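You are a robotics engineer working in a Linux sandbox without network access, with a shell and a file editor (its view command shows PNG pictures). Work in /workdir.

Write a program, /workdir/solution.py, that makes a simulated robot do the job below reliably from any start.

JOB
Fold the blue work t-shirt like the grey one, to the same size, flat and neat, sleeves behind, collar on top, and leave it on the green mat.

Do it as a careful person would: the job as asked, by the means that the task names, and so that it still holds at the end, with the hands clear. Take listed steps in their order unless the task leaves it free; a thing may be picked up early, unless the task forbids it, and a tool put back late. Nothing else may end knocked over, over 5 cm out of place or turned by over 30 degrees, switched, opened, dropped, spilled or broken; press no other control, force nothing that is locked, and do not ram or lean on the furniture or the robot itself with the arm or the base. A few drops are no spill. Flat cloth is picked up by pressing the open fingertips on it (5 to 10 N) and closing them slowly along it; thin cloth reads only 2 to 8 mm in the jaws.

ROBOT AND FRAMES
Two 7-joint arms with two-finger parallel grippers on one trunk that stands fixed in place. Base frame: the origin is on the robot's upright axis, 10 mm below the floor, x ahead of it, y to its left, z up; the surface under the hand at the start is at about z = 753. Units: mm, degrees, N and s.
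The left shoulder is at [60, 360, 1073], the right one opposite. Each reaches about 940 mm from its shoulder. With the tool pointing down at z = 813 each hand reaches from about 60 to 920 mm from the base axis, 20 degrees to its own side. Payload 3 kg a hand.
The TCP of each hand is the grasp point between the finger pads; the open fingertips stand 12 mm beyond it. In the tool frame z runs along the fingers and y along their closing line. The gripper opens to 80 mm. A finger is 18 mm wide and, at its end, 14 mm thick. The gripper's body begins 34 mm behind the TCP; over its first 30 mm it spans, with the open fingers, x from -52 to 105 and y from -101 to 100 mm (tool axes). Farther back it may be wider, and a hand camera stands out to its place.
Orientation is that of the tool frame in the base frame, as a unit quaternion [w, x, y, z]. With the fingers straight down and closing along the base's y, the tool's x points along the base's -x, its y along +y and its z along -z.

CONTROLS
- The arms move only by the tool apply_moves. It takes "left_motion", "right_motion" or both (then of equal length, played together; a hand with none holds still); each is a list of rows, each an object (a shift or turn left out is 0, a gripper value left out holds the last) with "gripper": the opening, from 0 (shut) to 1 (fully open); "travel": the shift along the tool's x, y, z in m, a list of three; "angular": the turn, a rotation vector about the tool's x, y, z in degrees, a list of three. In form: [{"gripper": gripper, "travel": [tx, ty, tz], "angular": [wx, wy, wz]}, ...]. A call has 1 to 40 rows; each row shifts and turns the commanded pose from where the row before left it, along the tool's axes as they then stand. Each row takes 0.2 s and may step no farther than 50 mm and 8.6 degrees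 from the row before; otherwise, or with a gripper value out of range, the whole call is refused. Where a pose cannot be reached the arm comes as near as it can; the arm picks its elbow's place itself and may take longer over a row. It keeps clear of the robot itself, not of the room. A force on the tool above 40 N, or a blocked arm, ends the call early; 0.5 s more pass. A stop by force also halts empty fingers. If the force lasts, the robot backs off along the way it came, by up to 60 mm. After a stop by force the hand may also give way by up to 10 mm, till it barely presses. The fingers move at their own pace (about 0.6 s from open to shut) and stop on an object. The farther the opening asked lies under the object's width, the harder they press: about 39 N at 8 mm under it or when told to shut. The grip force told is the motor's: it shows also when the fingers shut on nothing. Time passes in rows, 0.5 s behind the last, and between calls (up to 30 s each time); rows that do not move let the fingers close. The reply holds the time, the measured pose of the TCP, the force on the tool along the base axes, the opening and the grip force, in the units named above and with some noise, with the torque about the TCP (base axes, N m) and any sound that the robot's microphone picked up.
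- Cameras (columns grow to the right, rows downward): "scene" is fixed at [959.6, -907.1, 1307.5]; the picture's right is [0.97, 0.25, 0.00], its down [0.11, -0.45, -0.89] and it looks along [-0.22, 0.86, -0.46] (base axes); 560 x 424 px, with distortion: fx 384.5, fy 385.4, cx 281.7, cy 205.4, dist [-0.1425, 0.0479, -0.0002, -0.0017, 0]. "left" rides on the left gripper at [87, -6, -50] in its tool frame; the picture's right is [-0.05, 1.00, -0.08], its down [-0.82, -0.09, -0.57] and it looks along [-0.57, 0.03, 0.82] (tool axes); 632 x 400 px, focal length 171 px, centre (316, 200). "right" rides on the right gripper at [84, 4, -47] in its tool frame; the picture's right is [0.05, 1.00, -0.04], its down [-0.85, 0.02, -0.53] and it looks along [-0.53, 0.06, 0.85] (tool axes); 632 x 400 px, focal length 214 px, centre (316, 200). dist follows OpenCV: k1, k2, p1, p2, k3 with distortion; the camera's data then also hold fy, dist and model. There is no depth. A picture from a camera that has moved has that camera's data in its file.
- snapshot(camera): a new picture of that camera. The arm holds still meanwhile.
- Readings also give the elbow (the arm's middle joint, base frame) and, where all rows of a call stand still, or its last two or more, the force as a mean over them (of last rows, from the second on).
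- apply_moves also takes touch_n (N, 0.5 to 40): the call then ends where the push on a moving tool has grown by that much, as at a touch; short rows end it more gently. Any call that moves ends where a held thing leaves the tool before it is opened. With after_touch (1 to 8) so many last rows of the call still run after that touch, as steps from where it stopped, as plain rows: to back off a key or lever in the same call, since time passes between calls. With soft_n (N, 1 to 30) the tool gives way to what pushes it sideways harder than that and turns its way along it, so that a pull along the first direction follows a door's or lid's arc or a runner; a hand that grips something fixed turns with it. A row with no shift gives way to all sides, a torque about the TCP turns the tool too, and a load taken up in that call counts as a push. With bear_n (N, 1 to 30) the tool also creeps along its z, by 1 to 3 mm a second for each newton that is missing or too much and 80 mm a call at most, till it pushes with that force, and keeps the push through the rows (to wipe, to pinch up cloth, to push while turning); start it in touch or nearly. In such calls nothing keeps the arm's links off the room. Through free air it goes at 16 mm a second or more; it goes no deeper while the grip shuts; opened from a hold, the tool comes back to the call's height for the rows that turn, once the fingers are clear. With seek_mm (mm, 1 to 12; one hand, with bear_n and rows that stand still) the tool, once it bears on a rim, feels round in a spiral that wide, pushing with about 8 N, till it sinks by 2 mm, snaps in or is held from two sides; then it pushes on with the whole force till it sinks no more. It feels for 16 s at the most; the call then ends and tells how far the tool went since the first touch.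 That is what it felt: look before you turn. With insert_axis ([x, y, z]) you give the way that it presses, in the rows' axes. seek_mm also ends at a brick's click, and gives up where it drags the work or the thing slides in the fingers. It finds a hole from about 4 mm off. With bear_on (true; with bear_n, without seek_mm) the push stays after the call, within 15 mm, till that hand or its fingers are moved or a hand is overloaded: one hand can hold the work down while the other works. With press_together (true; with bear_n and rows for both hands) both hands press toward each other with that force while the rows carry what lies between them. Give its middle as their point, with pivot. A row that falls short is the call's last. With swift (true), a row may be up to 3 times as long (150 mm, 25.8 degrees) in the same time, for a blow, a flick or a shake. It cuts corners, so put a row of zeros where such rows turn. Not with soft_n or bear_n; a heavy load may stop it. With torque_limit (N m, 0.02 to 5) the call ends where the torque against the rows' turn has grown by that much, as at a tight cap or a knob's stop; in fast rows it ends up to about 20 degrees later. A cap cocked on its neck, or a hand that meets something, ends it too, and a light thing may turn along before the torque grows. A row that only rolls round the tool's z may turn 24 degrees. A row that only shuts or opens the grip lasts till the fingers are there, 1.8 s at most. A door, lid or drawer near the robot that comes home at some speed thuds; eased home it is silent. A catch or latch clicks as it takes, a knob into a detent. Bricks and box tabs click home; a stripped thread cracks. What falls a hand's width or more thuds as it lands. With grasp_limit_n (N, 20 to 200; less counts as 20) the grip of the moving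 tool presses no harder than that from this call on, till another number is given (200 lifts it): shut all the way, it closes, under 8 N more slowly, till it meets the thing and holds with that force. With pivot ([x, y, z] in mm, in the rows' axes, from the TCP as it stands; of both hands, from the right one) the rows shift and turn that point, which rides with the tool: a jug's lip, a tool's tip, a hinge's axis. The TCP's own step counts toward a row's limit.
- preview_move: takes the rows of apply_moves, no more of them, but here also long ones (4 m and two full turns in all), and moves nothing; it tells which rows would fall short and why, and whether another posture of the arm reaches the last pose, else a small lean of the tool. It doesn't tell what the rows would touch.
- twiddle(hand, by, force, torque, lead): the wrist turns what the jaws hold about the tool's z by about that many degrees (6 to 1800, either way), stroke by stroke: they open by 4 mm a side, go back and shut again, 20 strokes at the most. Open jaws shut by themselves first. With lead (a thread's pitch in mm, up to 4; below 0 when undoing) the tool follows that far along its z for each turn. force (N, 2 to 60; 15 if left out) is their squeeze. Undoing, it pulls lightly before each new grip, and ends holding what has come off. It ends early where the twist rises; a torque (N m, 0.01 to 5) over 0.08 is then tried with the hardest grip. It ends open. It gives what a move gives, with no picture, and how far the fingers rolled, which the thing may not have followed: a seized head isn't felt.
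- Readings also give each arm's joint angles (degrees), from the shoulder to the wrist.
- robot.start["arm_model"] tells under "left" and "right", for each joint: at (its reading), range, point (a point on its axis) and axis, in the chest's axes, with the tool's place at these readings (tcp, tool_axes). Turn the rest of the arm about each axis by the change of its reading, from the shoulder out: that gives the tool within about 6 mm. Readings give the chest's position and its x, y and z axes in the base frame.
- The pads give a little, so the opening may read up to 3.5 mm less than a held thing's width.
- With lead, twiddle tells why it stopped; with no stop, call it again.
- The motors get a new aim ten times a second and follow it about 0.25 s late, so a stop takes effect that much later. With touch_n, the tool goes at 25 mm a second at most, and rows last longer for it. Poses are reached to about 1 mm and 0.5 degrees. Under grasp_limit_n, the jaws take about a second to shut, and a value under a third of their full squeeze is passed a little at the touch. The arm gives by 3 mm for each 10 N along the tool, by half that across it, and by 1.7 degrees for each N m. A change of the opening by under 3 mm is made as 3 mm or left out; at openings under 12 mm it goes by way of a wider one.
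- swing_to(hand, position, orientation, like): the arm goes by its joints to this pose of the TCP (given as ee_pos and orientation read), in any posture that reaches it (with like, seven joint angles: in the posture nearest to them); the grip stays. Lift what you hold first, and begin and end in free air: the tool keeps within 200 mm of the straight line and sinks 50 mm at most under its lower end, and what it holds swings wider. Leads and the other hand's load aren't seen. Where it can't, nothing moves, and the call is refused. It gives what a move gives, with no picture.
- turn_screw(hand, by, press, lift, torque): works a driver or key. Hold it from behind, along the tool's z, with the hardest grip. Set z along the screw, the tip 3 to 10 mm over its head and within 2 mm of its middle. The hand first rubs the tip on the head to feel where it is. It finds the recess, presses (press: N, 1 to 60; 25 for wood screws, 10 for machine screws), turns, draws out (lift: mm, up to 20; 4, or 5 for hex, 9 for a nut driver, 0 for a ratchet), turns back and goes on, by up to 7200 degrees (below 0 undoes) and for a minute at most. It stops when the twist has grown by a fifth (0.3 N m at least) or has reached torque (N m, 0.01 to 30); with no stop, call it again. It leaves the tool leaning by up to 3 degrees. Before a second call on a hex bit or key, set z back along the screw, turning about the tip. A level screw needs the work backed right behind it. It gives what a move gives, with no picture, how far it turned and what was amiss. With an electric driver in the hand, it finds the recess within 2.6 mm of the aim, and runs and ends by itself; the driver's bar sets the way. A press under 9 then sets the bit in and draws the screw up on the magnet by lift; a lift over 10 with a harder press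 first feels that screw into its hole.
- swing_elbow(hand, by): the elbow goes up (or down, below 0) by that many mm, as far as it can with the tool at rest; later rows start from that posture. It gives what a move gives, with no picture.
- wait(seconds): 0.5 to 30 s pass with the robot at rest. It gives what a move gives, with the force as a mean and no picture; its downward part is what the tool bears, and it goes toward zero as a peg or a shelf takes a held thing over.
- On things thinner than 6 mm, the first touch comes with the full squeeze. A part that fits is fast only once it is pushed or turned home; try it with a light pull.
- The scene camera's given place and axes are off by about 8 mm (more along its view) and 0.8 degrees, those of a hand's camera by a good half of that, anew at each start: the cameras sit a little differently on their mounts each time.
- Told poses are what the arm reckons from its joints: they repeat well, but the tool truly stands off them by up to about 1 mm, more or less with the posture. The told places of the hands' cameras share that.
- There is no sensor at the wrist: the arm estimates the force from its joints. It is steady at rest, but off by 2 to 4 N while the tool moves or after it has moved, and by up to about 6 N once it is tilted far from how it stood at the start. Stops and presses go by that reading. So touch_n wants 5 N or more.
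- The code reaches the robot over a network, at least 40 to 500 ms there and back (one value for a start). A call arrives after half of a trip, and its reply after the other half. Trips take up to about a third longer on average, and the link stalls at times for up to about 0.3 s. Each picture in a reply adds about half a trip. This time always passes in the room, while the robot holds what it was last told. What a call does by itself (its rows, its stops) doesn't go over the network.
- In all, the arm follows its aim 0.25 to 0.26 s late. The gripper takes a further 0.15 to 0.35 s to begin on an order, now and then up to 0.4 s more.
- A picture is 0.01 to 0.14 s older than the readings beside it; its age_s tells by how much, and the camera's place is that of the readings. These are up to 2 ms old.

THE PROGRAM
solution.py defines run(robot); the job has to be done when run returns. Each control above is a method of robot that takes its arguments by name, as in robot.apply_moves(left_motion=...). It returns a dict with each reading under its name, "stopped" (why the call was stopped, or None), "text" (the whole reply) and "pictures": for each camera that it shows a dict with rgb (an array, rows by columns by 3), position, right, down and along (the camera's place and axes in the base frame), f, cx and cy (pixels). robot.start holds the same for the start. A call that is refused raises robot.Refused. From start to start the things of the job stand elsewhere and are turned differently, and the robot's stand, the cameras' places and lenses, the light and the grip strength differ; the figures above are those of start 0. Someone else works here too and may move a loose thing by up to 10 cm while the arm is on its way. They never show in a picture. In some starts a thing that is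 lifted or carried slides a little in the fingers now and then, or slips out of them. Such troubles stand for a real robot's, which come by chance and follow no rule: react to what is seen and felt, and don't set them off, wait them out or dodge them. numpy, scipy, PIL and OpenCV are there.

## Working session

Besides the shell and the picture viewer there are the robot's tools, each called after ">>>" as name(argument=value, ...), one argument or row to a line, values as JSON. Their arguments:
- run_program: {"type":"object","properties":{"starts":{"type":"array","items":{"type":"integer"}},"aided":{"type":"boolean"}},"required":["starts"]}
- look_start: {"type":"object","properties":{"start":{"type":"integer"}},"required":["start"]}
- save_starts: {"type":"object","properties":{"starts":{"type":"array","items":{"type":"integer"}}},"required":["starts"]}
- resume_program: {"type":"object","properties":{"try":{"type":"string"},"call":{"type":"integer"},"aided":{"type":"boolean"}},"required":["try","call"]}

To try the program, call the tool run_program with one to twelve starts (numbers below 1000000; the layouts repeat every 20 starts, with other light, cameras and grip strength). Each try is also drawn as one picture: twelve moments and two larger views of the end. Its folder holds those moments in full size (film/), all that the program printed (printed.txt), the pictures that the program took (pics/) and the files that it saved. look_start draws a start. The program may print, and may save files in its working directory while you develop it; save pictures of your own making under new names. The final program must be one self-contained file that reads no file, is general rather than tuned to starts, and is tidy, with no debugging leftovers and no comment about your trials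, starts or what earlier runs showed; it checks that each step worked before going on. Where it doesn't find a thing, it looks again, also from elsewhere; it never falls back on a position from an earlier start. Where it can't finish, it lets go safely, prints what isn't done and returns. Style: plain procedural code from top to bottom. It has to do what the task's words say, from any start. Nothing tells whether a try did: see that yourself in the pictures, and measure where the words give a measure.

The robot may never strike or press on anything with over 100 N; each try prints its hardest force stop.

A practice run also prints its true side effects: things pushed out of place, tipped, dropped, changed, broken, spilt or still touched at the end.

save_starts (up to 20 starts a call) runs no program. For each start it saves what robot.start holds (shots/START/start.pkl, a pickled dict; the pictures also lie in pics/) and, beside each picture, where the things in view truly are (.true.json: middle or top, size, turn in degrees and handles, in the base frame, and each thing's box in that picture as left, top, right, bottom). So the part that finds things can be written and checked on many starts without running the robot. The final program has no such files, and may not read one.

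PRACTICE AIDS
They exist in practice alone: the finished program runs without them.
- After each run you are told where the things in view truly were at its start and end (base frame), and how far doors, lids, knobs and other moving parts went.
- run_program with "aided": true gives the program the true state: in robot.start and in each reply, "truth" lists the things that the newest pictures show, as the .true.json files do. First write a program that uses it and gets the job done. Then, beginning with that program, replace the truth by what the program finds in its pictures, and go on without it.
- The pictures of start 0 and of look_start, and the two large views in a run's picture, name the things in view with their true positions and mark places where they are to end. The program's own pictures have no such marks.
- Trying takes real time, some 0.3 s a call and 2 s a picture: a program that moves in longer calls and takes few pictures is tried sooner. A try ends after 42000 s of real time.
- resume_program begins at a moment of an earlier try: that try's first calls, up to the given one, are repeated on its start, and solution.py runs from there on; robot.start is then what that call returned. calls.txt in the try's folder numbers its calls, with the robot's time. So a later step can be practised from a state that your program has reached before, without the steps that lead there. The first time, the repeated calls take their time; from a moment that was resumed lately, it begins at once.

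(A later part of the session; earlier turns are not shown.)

```bash
cd /workdir && ls . dev runs && cat dev/lib0.py && echo ------- && cat solution.py | tail -60
```

```text
.:
dev
pics
runs
shots
solution.py
start0

dev:
arm.py
lib0.py
mont.py
show.sh
t1.py
tops.py
util.py

runs:
002_start1
003_start1
004_start1
004_start10
005_start1
006_start1
007_start1
008_start1
009_start1
010_start1
011_start1
012_start1
013_start1
014_start1
015_start1
import time
import numpy as np, cv2
from scipy.spatial.transform import Rotation as Rot, Slerp
HANDS=('left','right')
S={}
def note(r):
    S['r']=r
    return r
def pose(h):
    r=S['r']; q=r[h+'_orientation']
    return np.array(r[h+'_ee_pos'],float), Rot.from_quat([q[1],q[2],q[3],q[0]])
DOWN=Rot.from_matrix(np.diag([-1.,1,-1]))
def tool(yaw=0,lean=0,toward=0):
    """yaw about base z; the fingers then lean by `lean` degrees toward the heading `toward`."""
    t=np.radians(toward)
    return Rot.from_rotvec(np.radians(lean)*np.array([np.sin(t),-np.cos(t),0]))*Rot.from_euler('z',yaw,degrees=True)*DOWN
def rows_of(h,poses,grip=None):
    p,R=pose(h); rows=[]
    for i,(q,Q) in enumerate(poses):
        row={'travel':(R.inv().apply(np.asarray(q,float)-p)/1000).tolist(),'angular':(R.inv()*Q).as_rotvec(degrees=True).tolist()}
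        if grip is not None: row['gripper']=float(grip[i] if np.ndim(grip) else grip)
        rows.append(row); p,R=np.asarray(q,float),Q
    return rows
def go(robot,ways,step=40,turn=8,grip={},**kw):
    """ways: hand -> list of (p,R), equal lengths."""
    cur={h:pose(h) for h in ways}; out={h:[] for h in ways}
    for i in range(len(next(iter(ways.values())))):
        n=1
        for h in ways:
            q,Q=ways[h][i]; p,R=cur[h]
            n=max(n,int(np.ceil(np.linalg.norm(np.asarray(q)-p)/step)),int(np.ceil(np.degrees((R.inv()*Q).magnitude())/turn)))
        for h in ways:
            q,Q=ways[h][i]; p,R=cur[h]; q=np.asarray(q,float); w=(R.inv()*Q).as_rotvec()
            out[h]+=[(p+(q-p)*k/n,R*Rot.from_rotvec(w*k/n)) for k in range(1,n+1)]
            cur[h]=(q,Q)
    N=len(out[h])
    for a in range(0,N,40):
        t=time.time()
        r=note(robot.apply_moves(**{h+'_motion':rows_of(h,out[h][a:a+40],grip.get(h)) for h in ways},**kw))
        log('go %.1fs'%(time.time()-t),ways)
        if r['stopped']: break
    return r
def log(tag,hs=HANDS):
    r=S['r']
    print(tag,'t=%.1f'%r['t'],r['stopped'],*[(h[0],r[h+'_ee_pos'],r[h+'_wrist_force'],r[h+'_width'],r[h+'_finger_force']) for h in hs])
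def snap(robot,cam,say=False):
    t=time.time()
    r=robot.snapshot(camera=cam)
    tr=r.get('truth')
    print('snap',cam,'%.1fs'%(time.time()-t),[(np.int_(x['own_corners']).tolist(),np.int_(x['neck']).tolist(),x['top_z'],x['lies_open']) for x in (tr or []) if 'blue' in x['name']] if say else '')
    return r['pictures'][cam]
def unit(a): return np.array([np.cos(np.radians(a)),np.sin(np.radians(a))])
def P3(p,z): return np.array([p[0],p[1],z],float)
def at(fr,s,w): return fr[0]-s*unit(fr[1])+w*unit(fr[1]+90)
def truth(r,name='blue'): return [x for x in r['truth'] if name in x['name']][0]
def pinch(robot,g,zt,op=45,force=7):
    go(robot,{h:[(P3(p,zt+70),R),(P3(p,zt+20),R)] for h,(p,R) in g.items()},step=48,turn=8.5,grip={h:op/80 for h in g})
    rows=[{'gripper':op/80}]*3+[{'gripper':float(x),'travel':[0.0003*(-1)**i,0,0]} for i,x in enumerate(np.linspace(op/80,0,7)[1:])]+[{'gripper':0}]*2
    t=time.time()
    r=note(robot.apply_moves(**{h+'_motion':rows for h in g},bear_n=force))
    log('pinch %.1fs'%(time.time()-t),g)
    print([l for l in r['text'].split('\n') if not l.startswith(('left_','right_','chest','t:'))])
    return r
def release(robot,hs,op=45):
    t=time.time()
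    r=note(robot.apply_moves(**{h+'_motion':[{'gripper':op/80}] for h in hs}))
    log('release %.1fs'%(time.time()-t),hs)
    go(robot,{h:[(pose(h)[0]+[0,0,80],pose(h)[1])] for h in hs},step=30)
def view(robot,hs=HANDS,x=560):
    go(robot,{h:[((x,250 if h=='left' else -250,1230),tool(0,-25))] for h in hs},step=49,turn=8.5)
    for h in hs: snap(robot,h,h==hs[0])
def pinch(robot,g,zt,op=45,force=7,dz=12.5):
    go(robot,{h:[(P3(p,zt+22),R),(P3(p,zt+dz),R)] for h,(p,R) in g.items()},step=45,turn=8.5,grip={h:op/80 for h in g})
    rows=[{'gripper':0}]
    t=time.time()
    r=note(robot.apply_moves(**{h+'_motion':rows for h in g},grasp_limit_n=100))
    log('pinch %.1fs'%(time.time()-t),g)
    print([l for l in r['text'].split('\n') if not l.startswith(('left','right','chest','t:'))])
    return r
def release(robot,hs,op=30,up=60):
    t=time.time()
    r=note(robot.apply_moves(**{h+'_motion':[{'gripper':op/80}]+[{'travel':[0,0,-up/3000]}]*3 for h in hs}))
    log('release %.1fs'%(time.time()-t),hs)
def log(tag,hs=HANDS):
    r=S['r']
    print(tag,'t=%.1f'%r['t'],r['stopped'] or '',*['%s%s F%s w%.1f g%.0f'%(h[0],np.round(r[h+'_ee_pos']).astype(int).tolist(),np.round(r[h+'_wrist_force']).astype(int).tolist(),r[h+'_width'],r[h+'_finger_force']) for h in hs],*[l for l in r['text'].split('\n') if not l.startswith(('left_','right_','chest','t:')) and 'joints allow' not in l])
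def pinch(robot,g,zt,op=45,force=7,dz=21):
    go(robot,{h:[(P3(p,zt+dz+15),R),(P3(p,zt+dz),R)] for h,(p,R) in g.items()},step=45,turn=8.5,grip={h:op/80 for h in g})
    rows=[{'gripper':op/80}]*2+[{'gripper':0}]
    t=time.time()
    r=note(robot.apply_moves(**{h+'_motion':rows for h in g},grasp_limit_n=100,bear_n=force))
    log('pinch %.1fs'%(time.time()-t),g)
    return r
def log(tag,hs=HANDS):
    r=S['r']
    print(tag,'t=%.1f'%r['t'],*['%s%s F%s w%.1f g%.0f'%(h[0],np.round(r[h+'_ee_pos']).astype(int).tolist(),np.round(r[h+'_wrist_force']).astype(int).tolist(),r[h+'_width'],r[h+'_finger_force']) for h in hs],*[l for l in r['text'].split('\n') if not l.startswith(('left_','right_','chest','t:','stops so')) and 'joints allow' not in l])
def pinch(robot,g,zt,op=60,force=9,dz=19):
    if not isinstance(dz,dict): dz={h:dz for h in g}
    go(robot,{h:[(P3(p,zt+dz[h]+12),R),(P3(p,zt+dz[h]),R)] for h,(p,R) in g.items()},step=45,turn=8.5,grip={h:op/80 for h in g})
    t=time.time()
    rows=[{'gripper':op/80}]*5+[{'gripper':x/80} for x in np.linspace(op,12,4)[1:]]
    r=note(robot.apply_moves(**{h+'_motion':rows for h in g},bear_n=force))
    log('gather %.1fs'%(time.time()-t),g)
    r=note(robot.apply_moves(**{h+'_motion':[{'gripper':0}] for h in g}))
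    log('pinch %.1fs'%(time.time()-t),g)
    return r
def pinch(robot,g,zt,op=60,force=8,dz=19):
    if not isinstance(dz,dict): dz={h:dz for h in g}
    go(robot,{h:[(P3(p,zt+dz[h]+12),R),(P3(p,zt+dz[h]),R)] for h,(p,R) in g.items()},step=45,turn=8.5,grip={h:op/80 for h in g})
    t=time.time()
    for k in range(4):
        r=note(robot.apply_moves(**{h+'_motion':[{'gripper':op/80}]*4 for h in g},bear_n=force)); log('bear',g)
        if all(5<r[h+'_wrist_force'][2]<13 for h in g): break
    rows=[{'gripper':x/80} for x in np.linspace(op,14,4)[1:]]+[{'gripper':0}]
    r=note(robot.apply_moves(**{h+'_motion':rows for h in g},bear_n=force))
    log('pinch %.1fs'%(time.time()-t),g)
    return r
-------
    r=note(robot.apply_moves(**{h+'_motion':[{'gripper':op/80}]+[{'travel':[0,0,-up/3000]}]*3 for h in hs}))
    log('release %.1fs'%(time.time()-t),hs)
def log(tag,hs=HANDS):
    r=S['r']
    print(tag,'t=%.1f'%r['t'],r['stopped'] or '',*['%s%s F%s w%.1f g%.0f'%(h[0],np.round(r[h+'_ee_pos']).astype(int).tolist(),np.round(r[h+'_wrist_force']).astype(int).tolist(),r[h+'_width'],r[h+'_finger_force']) for h in hs],*[l for l in r['text'].split('\n') if not l.startswith(('left_','right_','chest','t:')) and 'joints allow' not in l])
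def pinch(robot,g,zt,op=45,force=7,dz=21):
    go(robot,{h:[(P3(p,zt+dz+15),R),(P3(p,zt+dz),R)] for h,(p,R) in g.items()},step=45,turn=8.5,grip={h:op/80 for h in g})
    rows=[{'gripper':op/80}]*2+[{'gripper':0}]
    t=time.time()
    r=note(robot.apply_moves(**{h+'_motion':rows for h in g},grasp_limit_n=100,bear_n=force))
    log('pinch %.1fs'%(time.time()-t),g)
    return r
def log(tag,hs=HANDS):
    r=S['r']
    print(tag,'t=%.1f'%r['t'],*['%s%s F%s w%.1f g%.0f'%(h[0],np.round(r[h+'_ee_pos']).astype(int).tolist(),np.round(r[h+'_wrist_force']).astype(int).tolist(),r[h+'_width'],r[h+'_finger_force']) for h in hs],*[l for l in r['text'].split('\n') if not l.startswith(('left_','right_','chest','t:','stops so')) and 'joints allow' not in l])
def pinch(robot,g,zt,op=60,force=9,dz=19):
    if not isinstance(dz,dict): dz={h:dz for h in g}
    go(robot,{h:[(P3(p,zt+dz[h]+12),R),(P3(p,zt+dz[h]),R)] for h,(p,R) in g.items()},step=45,turn=8.5,grip={h:op/80 for h in g})
    t=time.time()
    rows=[{'gripper':op/80}]*5+[{'gripper':x/80} for x in np.linspace(op,12,4)[1:]]
    r=note(robot.apply_moves(**{h+'_motion':rows for h in g},bear_n=force))
    log('gather %.1fs'%(time.time()-t),g)
    r=note(robot.apply_moves(**{h+'_motion':[{'gripper':0}] for h in g}))
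    log('pinch %.1fs'%(time.time()-t),g)
    return r
def pinch(robot,g,zt,op=60,force=8,dz=19):
    if not isinstance(dz,dict): dz={h:dz for h in g}
    go(robot,{h:[(P3(p,zt+dz[h]+12),R),(P3(p,zt+dz[h]),R)] for h,(p,R) in g.items()},step=45,turn=8.5,grip={h:op/80 for h in g})
    t=time.time()
    for k in range(4):
        r=note(robot.apply_moves(**{h+'_motion':[{'gripper':op/80}]*4 for h in g},bear_n=force)); log('bear',g)
        if all(5<r[h+'_wrist_force'][2]<13 for h in g): break
    rows=[{'gripper':x/80} for x in np.linspace(op,14,4)[1:]]+[{'gripper':0}]
    r=note(robot.apply_moves(**{h+'_motion':rows for h in g},bear_n=force))
    log('pinch %.1fs'%(time.time()-t),g)
    return r
def run(robot):
    note(robot.start)
    zt=747; a=-3
    c=np.array([604,-16.]); d=108
    def pair(c,a,z,lean=0):
        return {'left':(P3(c+d*unit(a),zt+z),tool(a-180,lean,a-90)),'right':(P3(c-d*unit(a),zt+z),tool(a,lean,a-90))}
    def both(ps,step=30):
        go(robot,{h:[p[h] for p in ps] for h in HANDS},step=step)
    go(robot,{'left':[((650,200,1050),tool(-90)),pair(c,a,100)['left']],'right':[((480,-200,1050),tool(0)),pair(c,a,100)['right']]},step=49,turn=8.5,grip={h:60/80 for h in HANDS})
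    pinch(robot,{h:(p[:2],R) for h,(p,R) in pair(c,a,0).items()},zt,dz=21)
    snap(robot,'left');snap(robot,'right')
    both([pair(c,a,200)])
    snap(robot,'left',1);snap(robot,'right')
    both([pair(c,a,395)])
    snap(robot,'left',1);snap(robot,'right')
    m=np.array([501,-274.])+20*unit(84); U=unit(-6)
    both([pair(m+165*U,84,395,35)])
    both([pair(m+150*U,84,350,35),pair(m,84,200,22)])
    snap(robot,'left',1);snap(robot,'right')
    both([pair(m-150*U,84,55,8),pair(m-180*U,84,34,5)])
    snap(robot,'left',1);snap(robot,'right')
    release(robot,HANDS,40)
    go(robot,{'left':[((450,100,1000),tool(-50))],'right':[((450,-380,1000),tool(50))]},step=49)
    view(robot); snap(robot,'scene')
```

```bash
cd /workdir && cat dev/arm.py dev/t1.py dev/util.py dev/show.sh dev/tops.py dev/mont.py
```

```text
import numpy as np, pickle
from scipy.spatial.transform import Rotation as Rot
M=pickle.load(open('/workdir/shots/0/start.pkl','rb'))['arm_model']
C=np.array([0,0,1073.])
def rod(a,t):
    K=np.array([[0,-a[2],a[1]],[a[2],0,-a[0]],[-a[1],a[0],0]]); return np.eye(3)+np.sin(t)*K+(1-np.cos(t))*K@K
def fk(h,q):
    m=M[h]; R=np.eye(3); t=np.zeros(3); P=[];A=[]
    for i in range(7):
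        p=np.array(m['point'][i]); a=np.array(m['axis'][i]); a/=np.linalg.norm(a)
        P.append(R@p+t+C); A.append(R@a)
        Ri=rod(a,np.radians(q[i]-m['at'][i])); t=t+R@(p-Ri@p); R=R@Ri
    return R@m['tcp']+t+C, R@np.array(m['tool_axes']).T, np.array(P),np.array(A)
def ik(h,q,p,R,it=30):
    q=np.array(q,float); lo,hi=np.array(M[h]['range']).T; R=R.as_matrix()
    for k in range(it):
        x,X,P,A=fk(h,q)
        e=np.r_[(p-x)/1000,0.3*Rot.from_matrix(R@X.T).as_rotvec()]
        if np.linalg.norm(e)<2e-4: break
        J=np.vstack([np.cross(A,x-P).T/1000,0.3*A.T])
        dq=np.degrees(J.T@np.linalg.solve(J@J.T+1e-4*np.eye(6),e))
        q=np.clip(q+dq*min(1,10/np.abs(dq).max()),lo,hi)
    return q,np.linalg.norm(e)*1000
def spheres(h,q):
    x,X,P,A=fk(h,q); s=[]
    def seg(a,b,r,n=6): s.extend([np.r_[a+(b-a)*k,r] for k in np.linspace(0,1,n)])
    seg(P[1],P[2],70); seg(P[3],P[4],62,9); seg(P[4],P[6]-X[:,2]*107,55,3); seg(x-X[:,2]*250,x-X[:,2]*90,48)
    seg(x-X[:,2]*65-X[:,1]*75,x-X[:,2]*65+X[:,1]*75,33); seg(x-X[:,2]*90,x-X[:,2]*55+X[:,0]*88,22,4)
    return np.array(s)
def gap(ql,qr):
    a,b=spheres('left',ql),spheres('right',qr)
    return (np.linalg.norm(a[:,None,:3]-b[None,:,:3],axis=2)-a[:,None,3]-b[None,:,3]).min()
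class Sim:
    def __init__(s): s.q={h:np.array(M[h]['at'],float) for h in M}
    def go(s,ways,say=True):
        out=[]
        for i in range(len(next(iter(ways.values())))):
            cur={h:fk(h,s.q[h])[:2] for h in ways}
            n=max(max(int(np.linalg.norm(ways[h][i][0]-cur[h][0])/40),int(np.degrees((Rot.from_matrix(cur[h][1]).inv()*ways[h][i][1]).magnitude())/8))+1 for h in ways)
            err=0;g=999;j6=999
            for k in range(1,n+1):
                for h in ways:
                    p,R=cur[h][0],Rot.from_matrix(cur[h][1]); q,Q=ways[h][i]
                    s.q[h],e=ik(h,s.q[h],p+(np.asarray(q)-p)*k/n,R*Rot.from_rotvec((R.inv()*Q).as_rotvec()*k/n)); err=max(err,e); j6=min(j6,s.q[h][5])
                g=min(g,gap(s.q['left'],s.q['right']))
            out.append((err,g,j6))
            if say: print('err %.0f gap %.0f j6 %.0f'%(err,g,j6),*[s.q[h].round().astype(int) for h in M])
        return out
import sys; sys.path.insert(0,'/workdir/dev')
from lib0 import *
from arm import *
print(fk('left',[15.5, -25.1, 7.2, 91.4, -15.7, 67.3, 53.3])[0])
zt=747; a=-3
c=np.array([604,-16.]); d=108
def pair(c,a,z,ll=0,lr=0):
    return {'left':(P3(c+d*unit(a),zt+z),tool(a-180,ll,a-90)),'right':(P3(c-d*unit(a),zt+z),tool(a,lr,a-90))}
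def start():
    s=Sim()
    s.go({h:[((560,250 if h=='left' else -250,1230),tool(0,-25))] for h in HANDS},0)
    s.go({'left':[((650,200,1050),tool(-90)),pair(c,a,100)['left']],'right':[((480,-200,1050),tool(0)),pair(c,a,100)['right']]})
    return s
def both(s,ps): s.go({h:[p[h] for p in ps] for h in HANDS})
s=start(); both(s,[pair(c,a,z) for z in (15,200,300)])
print()
m=np.array([501,-274.])+20*unit(84); U=unit(-6); V=unit(87)
s=start(); both(s,[pair(c,a,15),pair(c-30*V,a,140,15,0),pair(c-100*V,a+5,260,35,0),pair(c-160*V,a+15,350,45,0),pair(c-170*V,a+30,400,45,0),pair(m+185*U,84,400,40,15),pair(m+20*U,84,200,15,0),pair(m-160*U,84,34,0,-18)])
import numpy as np, cv2, pickle, json
from PIL import Image
def project(cam,P):
    d=P-np.asarray(cam['position'])
    z=d@np.asarray(cam['along']); zz=np.maximum(z,1e-3)
    x=d@np.asarray(cam['right'])/zz; y=d@np.asarray(cam['down'])/zz
    ok=z>10
    if cam.get('dist') is not None:
        k1,k2,p1,p2,k3=cam['dist']; r=x*x+y*y
        ok&=r<1.6
        s=1+k1*r+k2*r*r+k3*r**3
        x,y=x*s+2*p1*x*y+p2*(r+2*x*x), y*s+p1*(r+2*y*y)+2*p2*x*y
    return cam['cx']+cam['f']*x, cam['cy']+cam.get('fy',cam['f'])*y, ok
X0,X1,Y0,Y1=100,1400,-700,1100
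def top(cam,z,s=2.0,box=None):
    x0,x1,y0,y1=box or (X0,X1,Y0,Y1)
    xs=np.arange(x1,x0,-s); ys=np.arange(y1,y0,-s)
    X,Y=np.meshgrid(xs,ys,indexing='ij')
    u,v,ok=project(cam,np.stack([X,Y,np.full_like(X,z)],-1))
    u[~ok]=-10
    return cv2.remap(cam['rgb'],u.astype('f4'),v.astype('f4'),cv2.INTER_LINEAR)
def grid(im,s=2.0,box=None):
    x0,x1,y0,y1=box or (X0,X1,Y0,Y1)
    im=im.copy()
    for x in range(int(np.ceil(x0/100))*100,int(x1),100):
        for y in range(int(np.ceil(y0/100))*100,int(y1),100):
            cv2.drawMarker(im,(int((y1-y)/s),int((x1-x)/s)),(255,0,0),cv2.MARKER_CROSS,5)
        cv2.putText(im,str(x),(0,int((x1-x)/s)+4),0,0.4,(255,255,0))
    for y in range(int(np.ceil(y0/100))*100,int(y1),100):
        cv2.putText(im,str(y),(int((y1-y)/s)-12,12),0,0.4,(255,255,0))
    return im
def load(p):
    c=json.load(open(p[:-4]+'.json')); c['rgb']=np.array(Image.open(p).convert('RGB')); return c
# usage: show.sh RUN N_raw N_top z [box]
cd /workdir
fs=$(ls runs/$1/pics/*.png | tail -$(($2+$3)))
python3 dev/tops.py $4 ${5:-230,850,-520,450} 1.3 2 $(echo "$fs" | tail -$3); cp pics/t.png pics/t2.png
if [ $2 -gt 0 ]; then python3 dev/mont.py 4 373 $(echo "$fs" | head -$2)
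python3 -c "
from PIL import Image
a,b=Image.open('pics/t.png'),Image.open('pics/t2.png')
c=Image.new('RGB',(max(a.width,b.width),a.height+b.height)); c.paste(a,(0,0)); c.paste(b,(0,a.height)); c.save('pics/t.png')"; fi
import sys; sys.path.insert(0,'/workdir/dev')
from util import *
z=float(sys.argv[1]); box=tuple(map(float,sys.argv[2].split(','))); s=float(sys.argv[3]); cols=int(sys.argv[4])
ims=[]
for f in sys.argv[5:]:
    a=grid(np.clip(top(load(f),z,s,box)*1.3,0,255).astype('u1'),s,box)
    cv2.putText(a,'/'.join(f.split('/')[-3::2])[:-4],(30,a.shape[0]-6),0,0.45,(255,255,0)); ims.append(a)
while len(ims)%cols: ims.append(np.zeros_like(ims[0]))
Image.fromarray(np.vstack([np.hstack(ims[i:i+cols]) for i in range(0,len(ims),cols)])).save('/workdir/pics/t.png')
import sys,numpy as np,cv2
from PIL import Image
cols=int(sys.argv[1]); w=int(sys.argv[2]); fs=sys.argv[3:]
ims=[]
h=None
for f in fs:
    im=Image.open(f).convert('RGB')
    h=h or int(w*im.height/im.width)
    a=np.array(im.resize((w,h),Image.LANCZOS))
    cv2.putText(a,'/'.join(f.split('/')[-3::2])[:-4],(4,14),0,0.45,(255,255,0))
    ims.append(a)
while len(ims)%cols: ims.append(np.zeros_like(ims[0]))
Image.fromarray(np.vstack([np.hstack(ims[i:i+cols]) for i in range(0,len(ims),cols)])).save('/workdir/pics/t.png')
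```

View /workdir/start0/pics/000_scene.png

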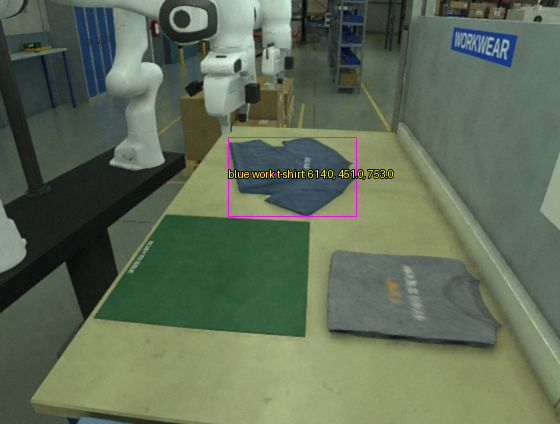

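View /workdir/runs/015_start1/film.png

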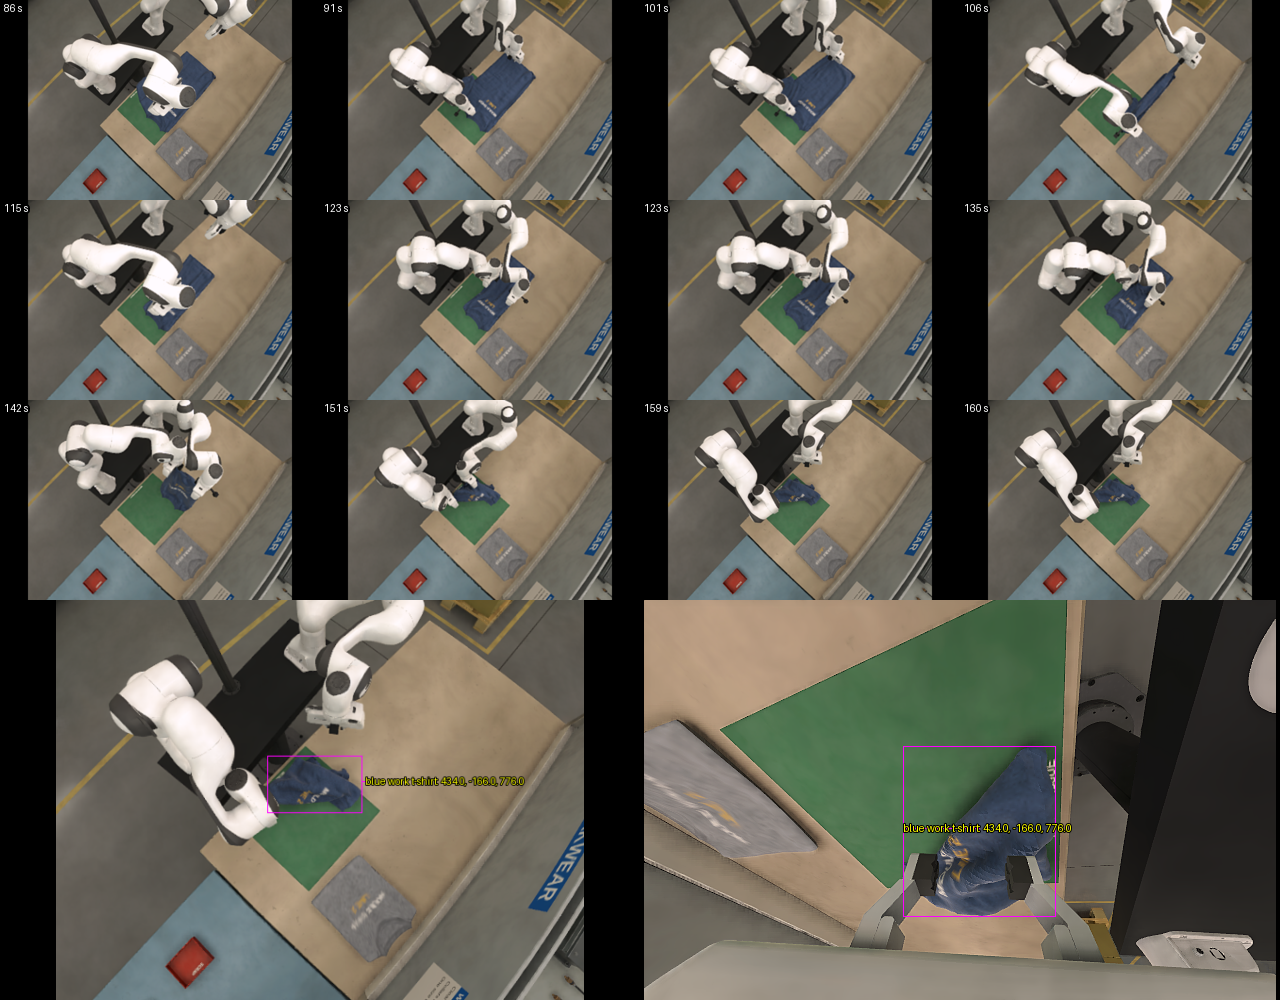

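```bash
cd /workdir && for r in 004 005 011 014; do echo "== $r"; sed -n '/^def run/,$p' runs/${r}_start1/solution.py; done; cat shots/1/pics/*scene*.true.json; ls shots/1/pics
```

```text
== 004
def run(robot):
    note(robot.start)
    b=truth(robot.start); m=truth(robot.start,'mat'); zt=m['top'][2]-3; a=m['yaw']+90
    U,V=unit(a),unit(a+90); edge=U@m['top'][:2]-230
    oc=np.array(b['own_corners'])[:,:2]; d=oc[3]-oc[2]
    fr=(np.array(b['neck'][:2]),np.degrees(np.arctan2(-d[0],d[1])))
    sh=np.array([60,-360.])
    u=edge+390; v=V@sh+np.sqrt(max(760**2-(u-U@sh)**2,0))
    goal=(u*U+v*V-at((np.zeros(2),a-16),35,137),a-16)
    print(fr,goal,edge)
    p=at(fr,200,-305); q=at(goal,200,-305)
    h='right'
    rad=np.degrees(np.arctan2(*(p-sh)[::-1]))
    R=tool(fr[1]-30) if np.linalg.norm(p-sh)<780 else tool(rad,18,rad)
    go(robot,{'left':[((500,450,1050),tool(0))],h:[(P3(p,zt+100),R)]},step=49)
    pinch(robot,{h:(p,R)},zt)
    snap(robot,h)
    R2=tool(goal[1]-30) if np.linalg.norm(p-sh)<780 else tool(rad+goal[1]-fr[1])
    go(robot,{h:[(P3(p,zt+35),R),(P3(q,zt+35),R2),(P3(q,zt+20),R2)]},step=35)
    release(robot,[h])
    view(robot)
    for k in range(2):
        t=time.time(); robot.wait(seconds=1.0); print(time.time()-t)
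== 005
def run(robot):
    note(robot.start)
    zt=747; a=-6; U,V=unit(a),unit(a+90); edge=297
    T=lambda u,v,z: P3((edge+u)*U+v*V,zt+z)
    fr=(np.array([683,-139.]),-30.8)
    pr=at(fr,34,137); pl=np.array([526-32,337-20.])
    Rr=tool(fr[1]+180); Rl=tool(90)
    go(robot,{'left':[(P3(pl,zt+250),tool(45)),(P3(pl,zt+100),Rl)],'right':[(P3(pr,zt+250)+[-50,-80,0],tool(75)),(P3(pr,zt+100),Rr)]},step=49,turn=8.5,grip={h:45/80 for h in HANDS})
    snap(robot,'left'); snap(robot,'right')
    pinch(robot,{'left':(pl,Rl),'right':(pr,Rr)},zt)
    snap(robot,'left'); snap(robot,'right')
    go(robot,{'left':[(P3(pl,zt+80),Rl),(T(120,310,380),tool(30)),(T(-20,300,600),tool(-20))],'right':[(P3(pr,zt+60),Rr),(T(200,-200,300),tool(110)),(T(-20,-275,520),tool(90+a))]},step=35)
    snap(robot,'scene',1); snap(robot,'right')
    go(robot,{'left':[(T(-20,300,480),tool(-20)),(T(380,300,100),tool(-10)),(T(470,298,22),tool(-10))],'right':[(T(-20,-275,400),tool(90+a)),(T(370,-275,30),tool(90+a)),(T(380,-275,25),tool(90+a))]},step=35)
    snap(robot,'left',1)
    release(robot,['left'])
    view(robot,['left']); snap(robot,'right')
== 011
def run(robot):
    note(robot.start)
    zt=747; a=-6; U,V=unit(a),unit(a+90); edge=297
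    T=lambda u,v,z: P3((edge+u)*U+v*V,zt+z)
    pl=np.array([693,198.]); Rl=tool(-103)
    go(robot,{'left':[(P3(pl+[50,0],zt+120),Rl)]},step=49,turn=8.5,grip={'left':48/80})
    snap(robot,'left')
    pinch(robot,{'left':(pl,Rl)},zt,op=48)
    def both(pts,step=35):
        go(robot,{'left':[(T(u,-275+d,z),tool(a-90,l,a)) for u,z,l,d in pts],'right':[(T(u,-275,z),tool(a+90,l,a)) for u,z,l,d in pts]},step=step)
    both([(370,60,0,565),(150,290,0,592)])
    snap(robot,'left',1);snap(robot,'right')
    both([(160,245,0,592),(390,35,0,592),(440,26,0,592)])
    snap(robot,'left',1)
    release(robot,HANDS)
    view(robot)
== 014
def run(robot):
    note(robot.start)
    zt=747; a=-5.5
    fr=(np.array([583,-363.]),a-90)
    g={'left':(at(fr,636,-138),tool(a-90)),'right':(at(fr,40,-140),tool(a+90))}
    go(robot,{h:[(P3(p,zt+100),R)] for h,(p,R) in g.items()},step=49,turn=8.5,grip={h:60/80 for h in HANDS})
    pinch(robot,g,zt,dz={'left':17,'right':20})
    snap(robot,'left');snap(robot,'right')
    def both(pts,step=35):
        go(robot,{'left':[(P3(at(fr,636,w),zt+z),tool(a-90)) for w,z in pts],'right':[(P3(at(fr,40,w),zt+z),tool(a+90)) for w,z in pts]},step=step)
    both([(-125,60),(-20,200),(85,260)])
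    snap(robot,'left',1);snap(robot,'right')
    both([(85,232),(-120,40),(-150,26)])
    release(robot,HANDS)
    view(robot)
{"time_s": 0.0, "things": [{"name": "green mat", "top": [501.0, -274.0, 750.0], "size": [440.0, 430.0], "yaw": -96.0}, {"name": "blue work t-shirt", "centre": [604.0, 376.0, 751.0], "corners": [[742.0, 727.0, 749.0], [365.0, 633.0, 757.0], [664.0, -30.0, 749.0], [795.0, 127.0, 748.0]], "top_z": 765.0, "own_corners": [[496.0, 698.0, 749.0], [713.0, 258.0, 755.0], [686.0, -14.0, 748.0], [760.0, 706.0, 748.0]], "lies_open": 0.75, "neck": [853.0, 333.0, 749.0], "box": [315, 56, 445, 204]}]}000_left.json
000_left.png
000_left.true.json
000_right.json
000_right.png
000_right.true.json
000_scene.json
000_scene.png
000_scene.true.json
```

```bash
cd /workdir && cat > dev/lib1.py <<'EOF'
import time
import numpy as np, cv2
from scipy.spatial.transform import Rotation as Rot
HANDS=('left','right')
S={}
def note(r):
    S['r']=r
    return r
def pose(h):
    r=S['r']; q=r[h+'_orientation']
    return np.array(r[h+'_ee_pos'],float), Rot.from_quat([q[1],q[2],q[3],q[0]])
DOWN=Rot.from_matrix(np.diag([-1.,1,-1]))
def tool(yaw=0,lean=0,toward=0):
    t=np.radians(toward)
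    return Rot.from_rotvec(np.radians(lean)*np.array([np.sin(t),-np.cos(t),0]))*Rot.from_euler('z',yaw,degrees=True)*DOWN
def rows_of(h,poses,grip=None):
    p,R=pose(h); rows=[]
    for i,(q,Q) in enumerate(poses):
        row={'travel':(R.inv().apply(np.asarray(q,float)-p)/1000).tolist(),'angular':(R.inv()*Q).as_rotvec(degrees=True).tolist()}
        if grip is not None: row['gripper']=float(grip[i] if np.ndim(grip) else grip)
        rows.append(row); p,R=np.asarray(q,float),Q
    return rows
def go(robot,ways,step=40,turn=8,grip={},**kw):
    cur={h:pose(h) for h in ways}; out={h:[] for h in ways}
    for i in range(len(next(iter(ways.values())))):
        n=1
        for h in ways:
            q,Q=ways[h][i]; p,R=cur[h]
            n=max(n,int(np.ceil(np.linalg.norm(np.asarray(q)-p)/step)),int(np.ceil(np.degrees((R.inv()*Q).magnitude())/turn)))
        for h in ways:
            q,Q=ways[h][i]; p,R=cur[h]; q=np.asarray(q,float); w=(R.inv()*Q).as_rotvec()
            out[h]+=[(p+(q-p)*k/n,R*Rot.from_rotvec(w*k/n)) for k in range(1,n+1)]
            cur[h]=(q,Q)
    N=len(out[h])
    for a in range(0,N,40):
        t=time.time()
        r=note(robot.apply_moves(**{h+'_motion':rows_of(h,out[h][a:a+40],grip.get(h)) for h in ways},**kw))
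        log('go %.1fs'%(time.time()-t),ways)
        if r['stopped']: break
    return r
def snap(robot,cam,say=False):
    r=robot.snapshot(camera=cam)
    tr=r.get('truth')
    if say: print('snap',cam,[(np.int_(x['own_corners']).tolist(),np.int_(x['neck']).tolist(),x['top_z'],x['lies_open']) for x in (tr or []) if 'blue' in x['name']])
    return r['pictures'][cam]
def unit(a): return np.array([np.cos(np.radians(a)),np.sin(np.radians(a))])
def P3(p,z): return np.array([p[0],p[1],z],float)
def at(fr,s,w): return fr[0]-s*unit(fr[1])+w*unit(fr[1]+90)
def truth(r,name='blue'): return [x for x in r['truth'] if name in x['name']][0]
def view(robot,hs=HANDS,x=560):
    go(robot,{h:[((x,250 if h=='left' else -250,1230),tool(0,-25))] for h in hs},step=49,turn=8.5)
    for h in hs: snap(robot,h,h==hs[0])
def release(robot,hs,op=30,up=60):
    t=time.time()
    r=note(robot.apply_moves(**{h+'_motion':[{'gripper':op/80}]+[{'travel':[0,0,-up/3000]}]*3 for h in hs}))
    log('release %.1fs'%(time.time()-t),hs)
def log(tag,hs=HANDS):
    r=S['r']
    print(tag,'t=%.1f'%r['t'],*['%s%s F%s w%.1f g%.0f'%(h[0],np.round(r[h+'_ee_pos']).astype(int).tolist(),np.round(r[h+'_wrist_force']).astype(int).tolist(),r[h+'_width'],r[h+'_finger_force']) for h in hs],*[l for l in r['text'].split('\n') if not l.startswith(('left_','right_','chest','t:','stops so')) and 'joints allow' not in l])
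def pinch(robot,g,zt,op=60,force=8,dz=19):
    if not isinstance(dz,dict): dz={h:dz for h in g}
    go(robot,{h:[(P3(p,zt+dz[h]+12),R),(P3(p,zt+dz[h]),R)] for h,(p,R) in g.items()},step=45,turn=8.5,grip={h:op/80 for h in g})
    t=time.time()
    for k in range(4):
        r=note(robot.apply_moves(**{h+'_motion':[{'gripper':op/80}]*4 for h in g},bear_n=force)); log('bear',g)
        if all(5<r[h+'_wrist_force'][2]<13 for h in g): break
    rows=[{'gripper':x/80} for x in np.linspace(op,14,4)[1:]]+[{'gripper':0}]
    r=note(robot.apply_moves(**{h+'_motion':rows for h in g},bear_n=force))
    log('pinch %.1fs'%(time.time()-t),g)
    return r
EOF
cat dev/lib1.py > solution.py; cat >> solution.py <<'EOF'
def run(robot):
    note(robot.start)
    zt=747; a=-3
    c=np.array([604,-16.])
    def pair(c,a,z,ll=0,lr=0,d=112):
        return {'left':(P3(c+d*unit(a),zt+z),tool(a-180,ll,a-90)),'right':(P3(c-d*unit(a),zt+z),tool(a,lr,a-90))}
    def both(ps,step=30):
        go(robot,{h:[p[h] for p in ps] for h in HANDS},step=step)
    go(robot,{'left':[((650,200,1050),tool(-90)),pair(c,a,100)['left']],'right':[((480,-200,1050),tool(0)),pair(c,a,100)['right']]},step=49,turn=8.5,grip={h:60/80 for h in HANDS})
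    pinch(robot,{h:(p[:2],R) for h,(p,R) in pair(c,a,0,d=108).items()},zt,dz=21)
    m=np.array([501,-274.])+20*unit(84); U=unit(-6); V=unit(87)
    both([pair(c,a,30),pair(c-30*V,a,140,15,0),pair(c-100*V,a+5,260,35,0)])
    snap(robot,'left',1);snap(robot,'right');snap(robot,'scene')
    both([pair(c-160*V,a+15,350,45,0),pair(c-170*V,a+30,400,45,0),pair(m+185*U,84,400,40,15)])
    snap(robot,'left',1);snap(robot,'right');snap(robot,'scene')
    both([pair(m+20*U,84,200,15,0),pair(m-160*U,84,34,0,-18)])
    snap(robot,'left',1);snap(robot,'right')
    release(robot,HANDS,40)
    go(robot,{'left':[((450,100,1000),tool(-50))],'right':[((450,-380,1000),tool(50))]},step=49)
    snap(robot,'scene');view(robot)
EOF
```

```text
(no output)
```

>>> resume_program(
  try="014_start1",
  call=56,
  aided=true,
)

```text
start 1: the program ran to its end; ended at 160 s after 21 calls; force stops 0; side effects: none; picture: runs/016_start1/film.png
truly, at the start (base frame, mm): green mat top [501.0, -274.0, 750.0], turned -96.0 degrees; blue work t-shirt middle [604.0, 376.0, 751.0], its own corners (two of the hem, then the upper outer ends) [[496.0, 698.0, 749.0], [713.0, 258.0, 755.0], [686.0, -14.0, 748.0], [760.0, 706.0, 748.0]], the middle of its top edge [853.0, 333.0, 749.0], 75% lying open
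truly, at the end (base frame, mm): green mat top [501.0, -274.0, 750.0], turned -96.0 degrees; blue work t-shirt middle [489.0, -241.0, 764.0], its own corners (two of the hem, then the upper outer ends) [[608.0, -157.0, 762.0], [570.0, -427.0, 758.0], [557.0, -308.0, 767.0], [592.0, -235.0, 754.0]], the middle of its top edge [669.0, -264.0, 752.0], 31% lying open
go 3.4s t=122.2 l[716, -22, 847] F[-1, -1, 1] w60.3 g0 r[493, -10, 846] F[-1, -1, 0] w60.3 g0
go 6.0s t=124.0 l[712, -21, 768] F[-1, -2, 1] w60.3 g0 r[496, -11, 768] F[-1, 0, 0] w60.3 g0
bear t=125.7 l[713, -22, 766] F[-2, 1, 7] w60.0 g0 r[496, -10, 765] F[-2, -2, 8] w60.6 g0
pinch 115.7s t=134.1 l[714, -22, 766] F[1, 0, 8] w8.4 g24 r[497, -10, 764] F[-1, -1, 8] w7.0 g11
go 31.7s t=137.1 l[711, -110, 1003] F[1, -1, 0] w7.5 g22 r[487, -120, 1003] F[-1, 0, 0] w6.7 g11
snap left [([[710, -61, 750], [513, -5, 749], [624, -146, 760], [582, -137, 751]], [588, -309, 752], 1010.0, 0.26)]
go 49.6s t=143.3 l[700, -162, 1147] F[-1, 1, -2] w7.2 g21 r[675, -384, 1146] F[0, 0, 0] w6.1 g9
snap left [([[721, -171, 854], [673, -403, 826], [678, -319, 876], [715, -251, 865]], [729, -270, 800], 1152.0, 0.09)]
go 51.2s t=149.3 l[356, -127, 782] F[3, 0, 1] w7.2 g21 r[332, -348, 782] F[2, 0, 1] w5.2 g24
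snap left [([[608, -157, 763], [570, -427, 759], [556, -308, 767], [592, -235, 755]], [669, -264, 752], 796.0, 0.31)]
release 31.6s t=153.4 l[355, -127, 840] F[-1, 0, 1] w40.3 g0 r[351, -350, 839] F[0, 0, -1] w40.0 g0
go 1.5s t=155.6 l[449, 100, 1000] F[1, -1, 1] w40.3 g0 r[450, -380, 1000] F[-1, 1, -1] w40.0 g0
go 1.6s t=159.1 l[560, 249, 1230] F[2, 0, 1] w40.3 g0 r[559, -250, 1230] F[-1, 1, -1] w40.0 g0
snap left [([[608, -157, 762], [570, -427, 758], [557, -308, 767], [592, -235, 754]], [669, -264, 752], 796.0, 0.31)]
```

```bash
cd /workdir && ls runs/016_start1/pics/*.png | tail -12; bash dev/show.sh 016_start1 9 2 765 230,850,-520,150
```

```text
runs/016_start1/pics/079_right.png
runs/016_start1/pics/087_left.png
runs/016_start1/pics/088_right.png
runs/016_start1/pics/089_scene.png
runs/016_start1/pics/091_left.png
runs/016_start1/pics/092_right.png
runs/016_start1/pics/093_scene.png
runs/016_start1/pics/095_left.png
runs/016_start1/pics/096_right.png
runs/016_start1/pics/100_scene.png
runs/016_start1/pics/102_left.png
runs/016_start1/pics/103_right.png
```

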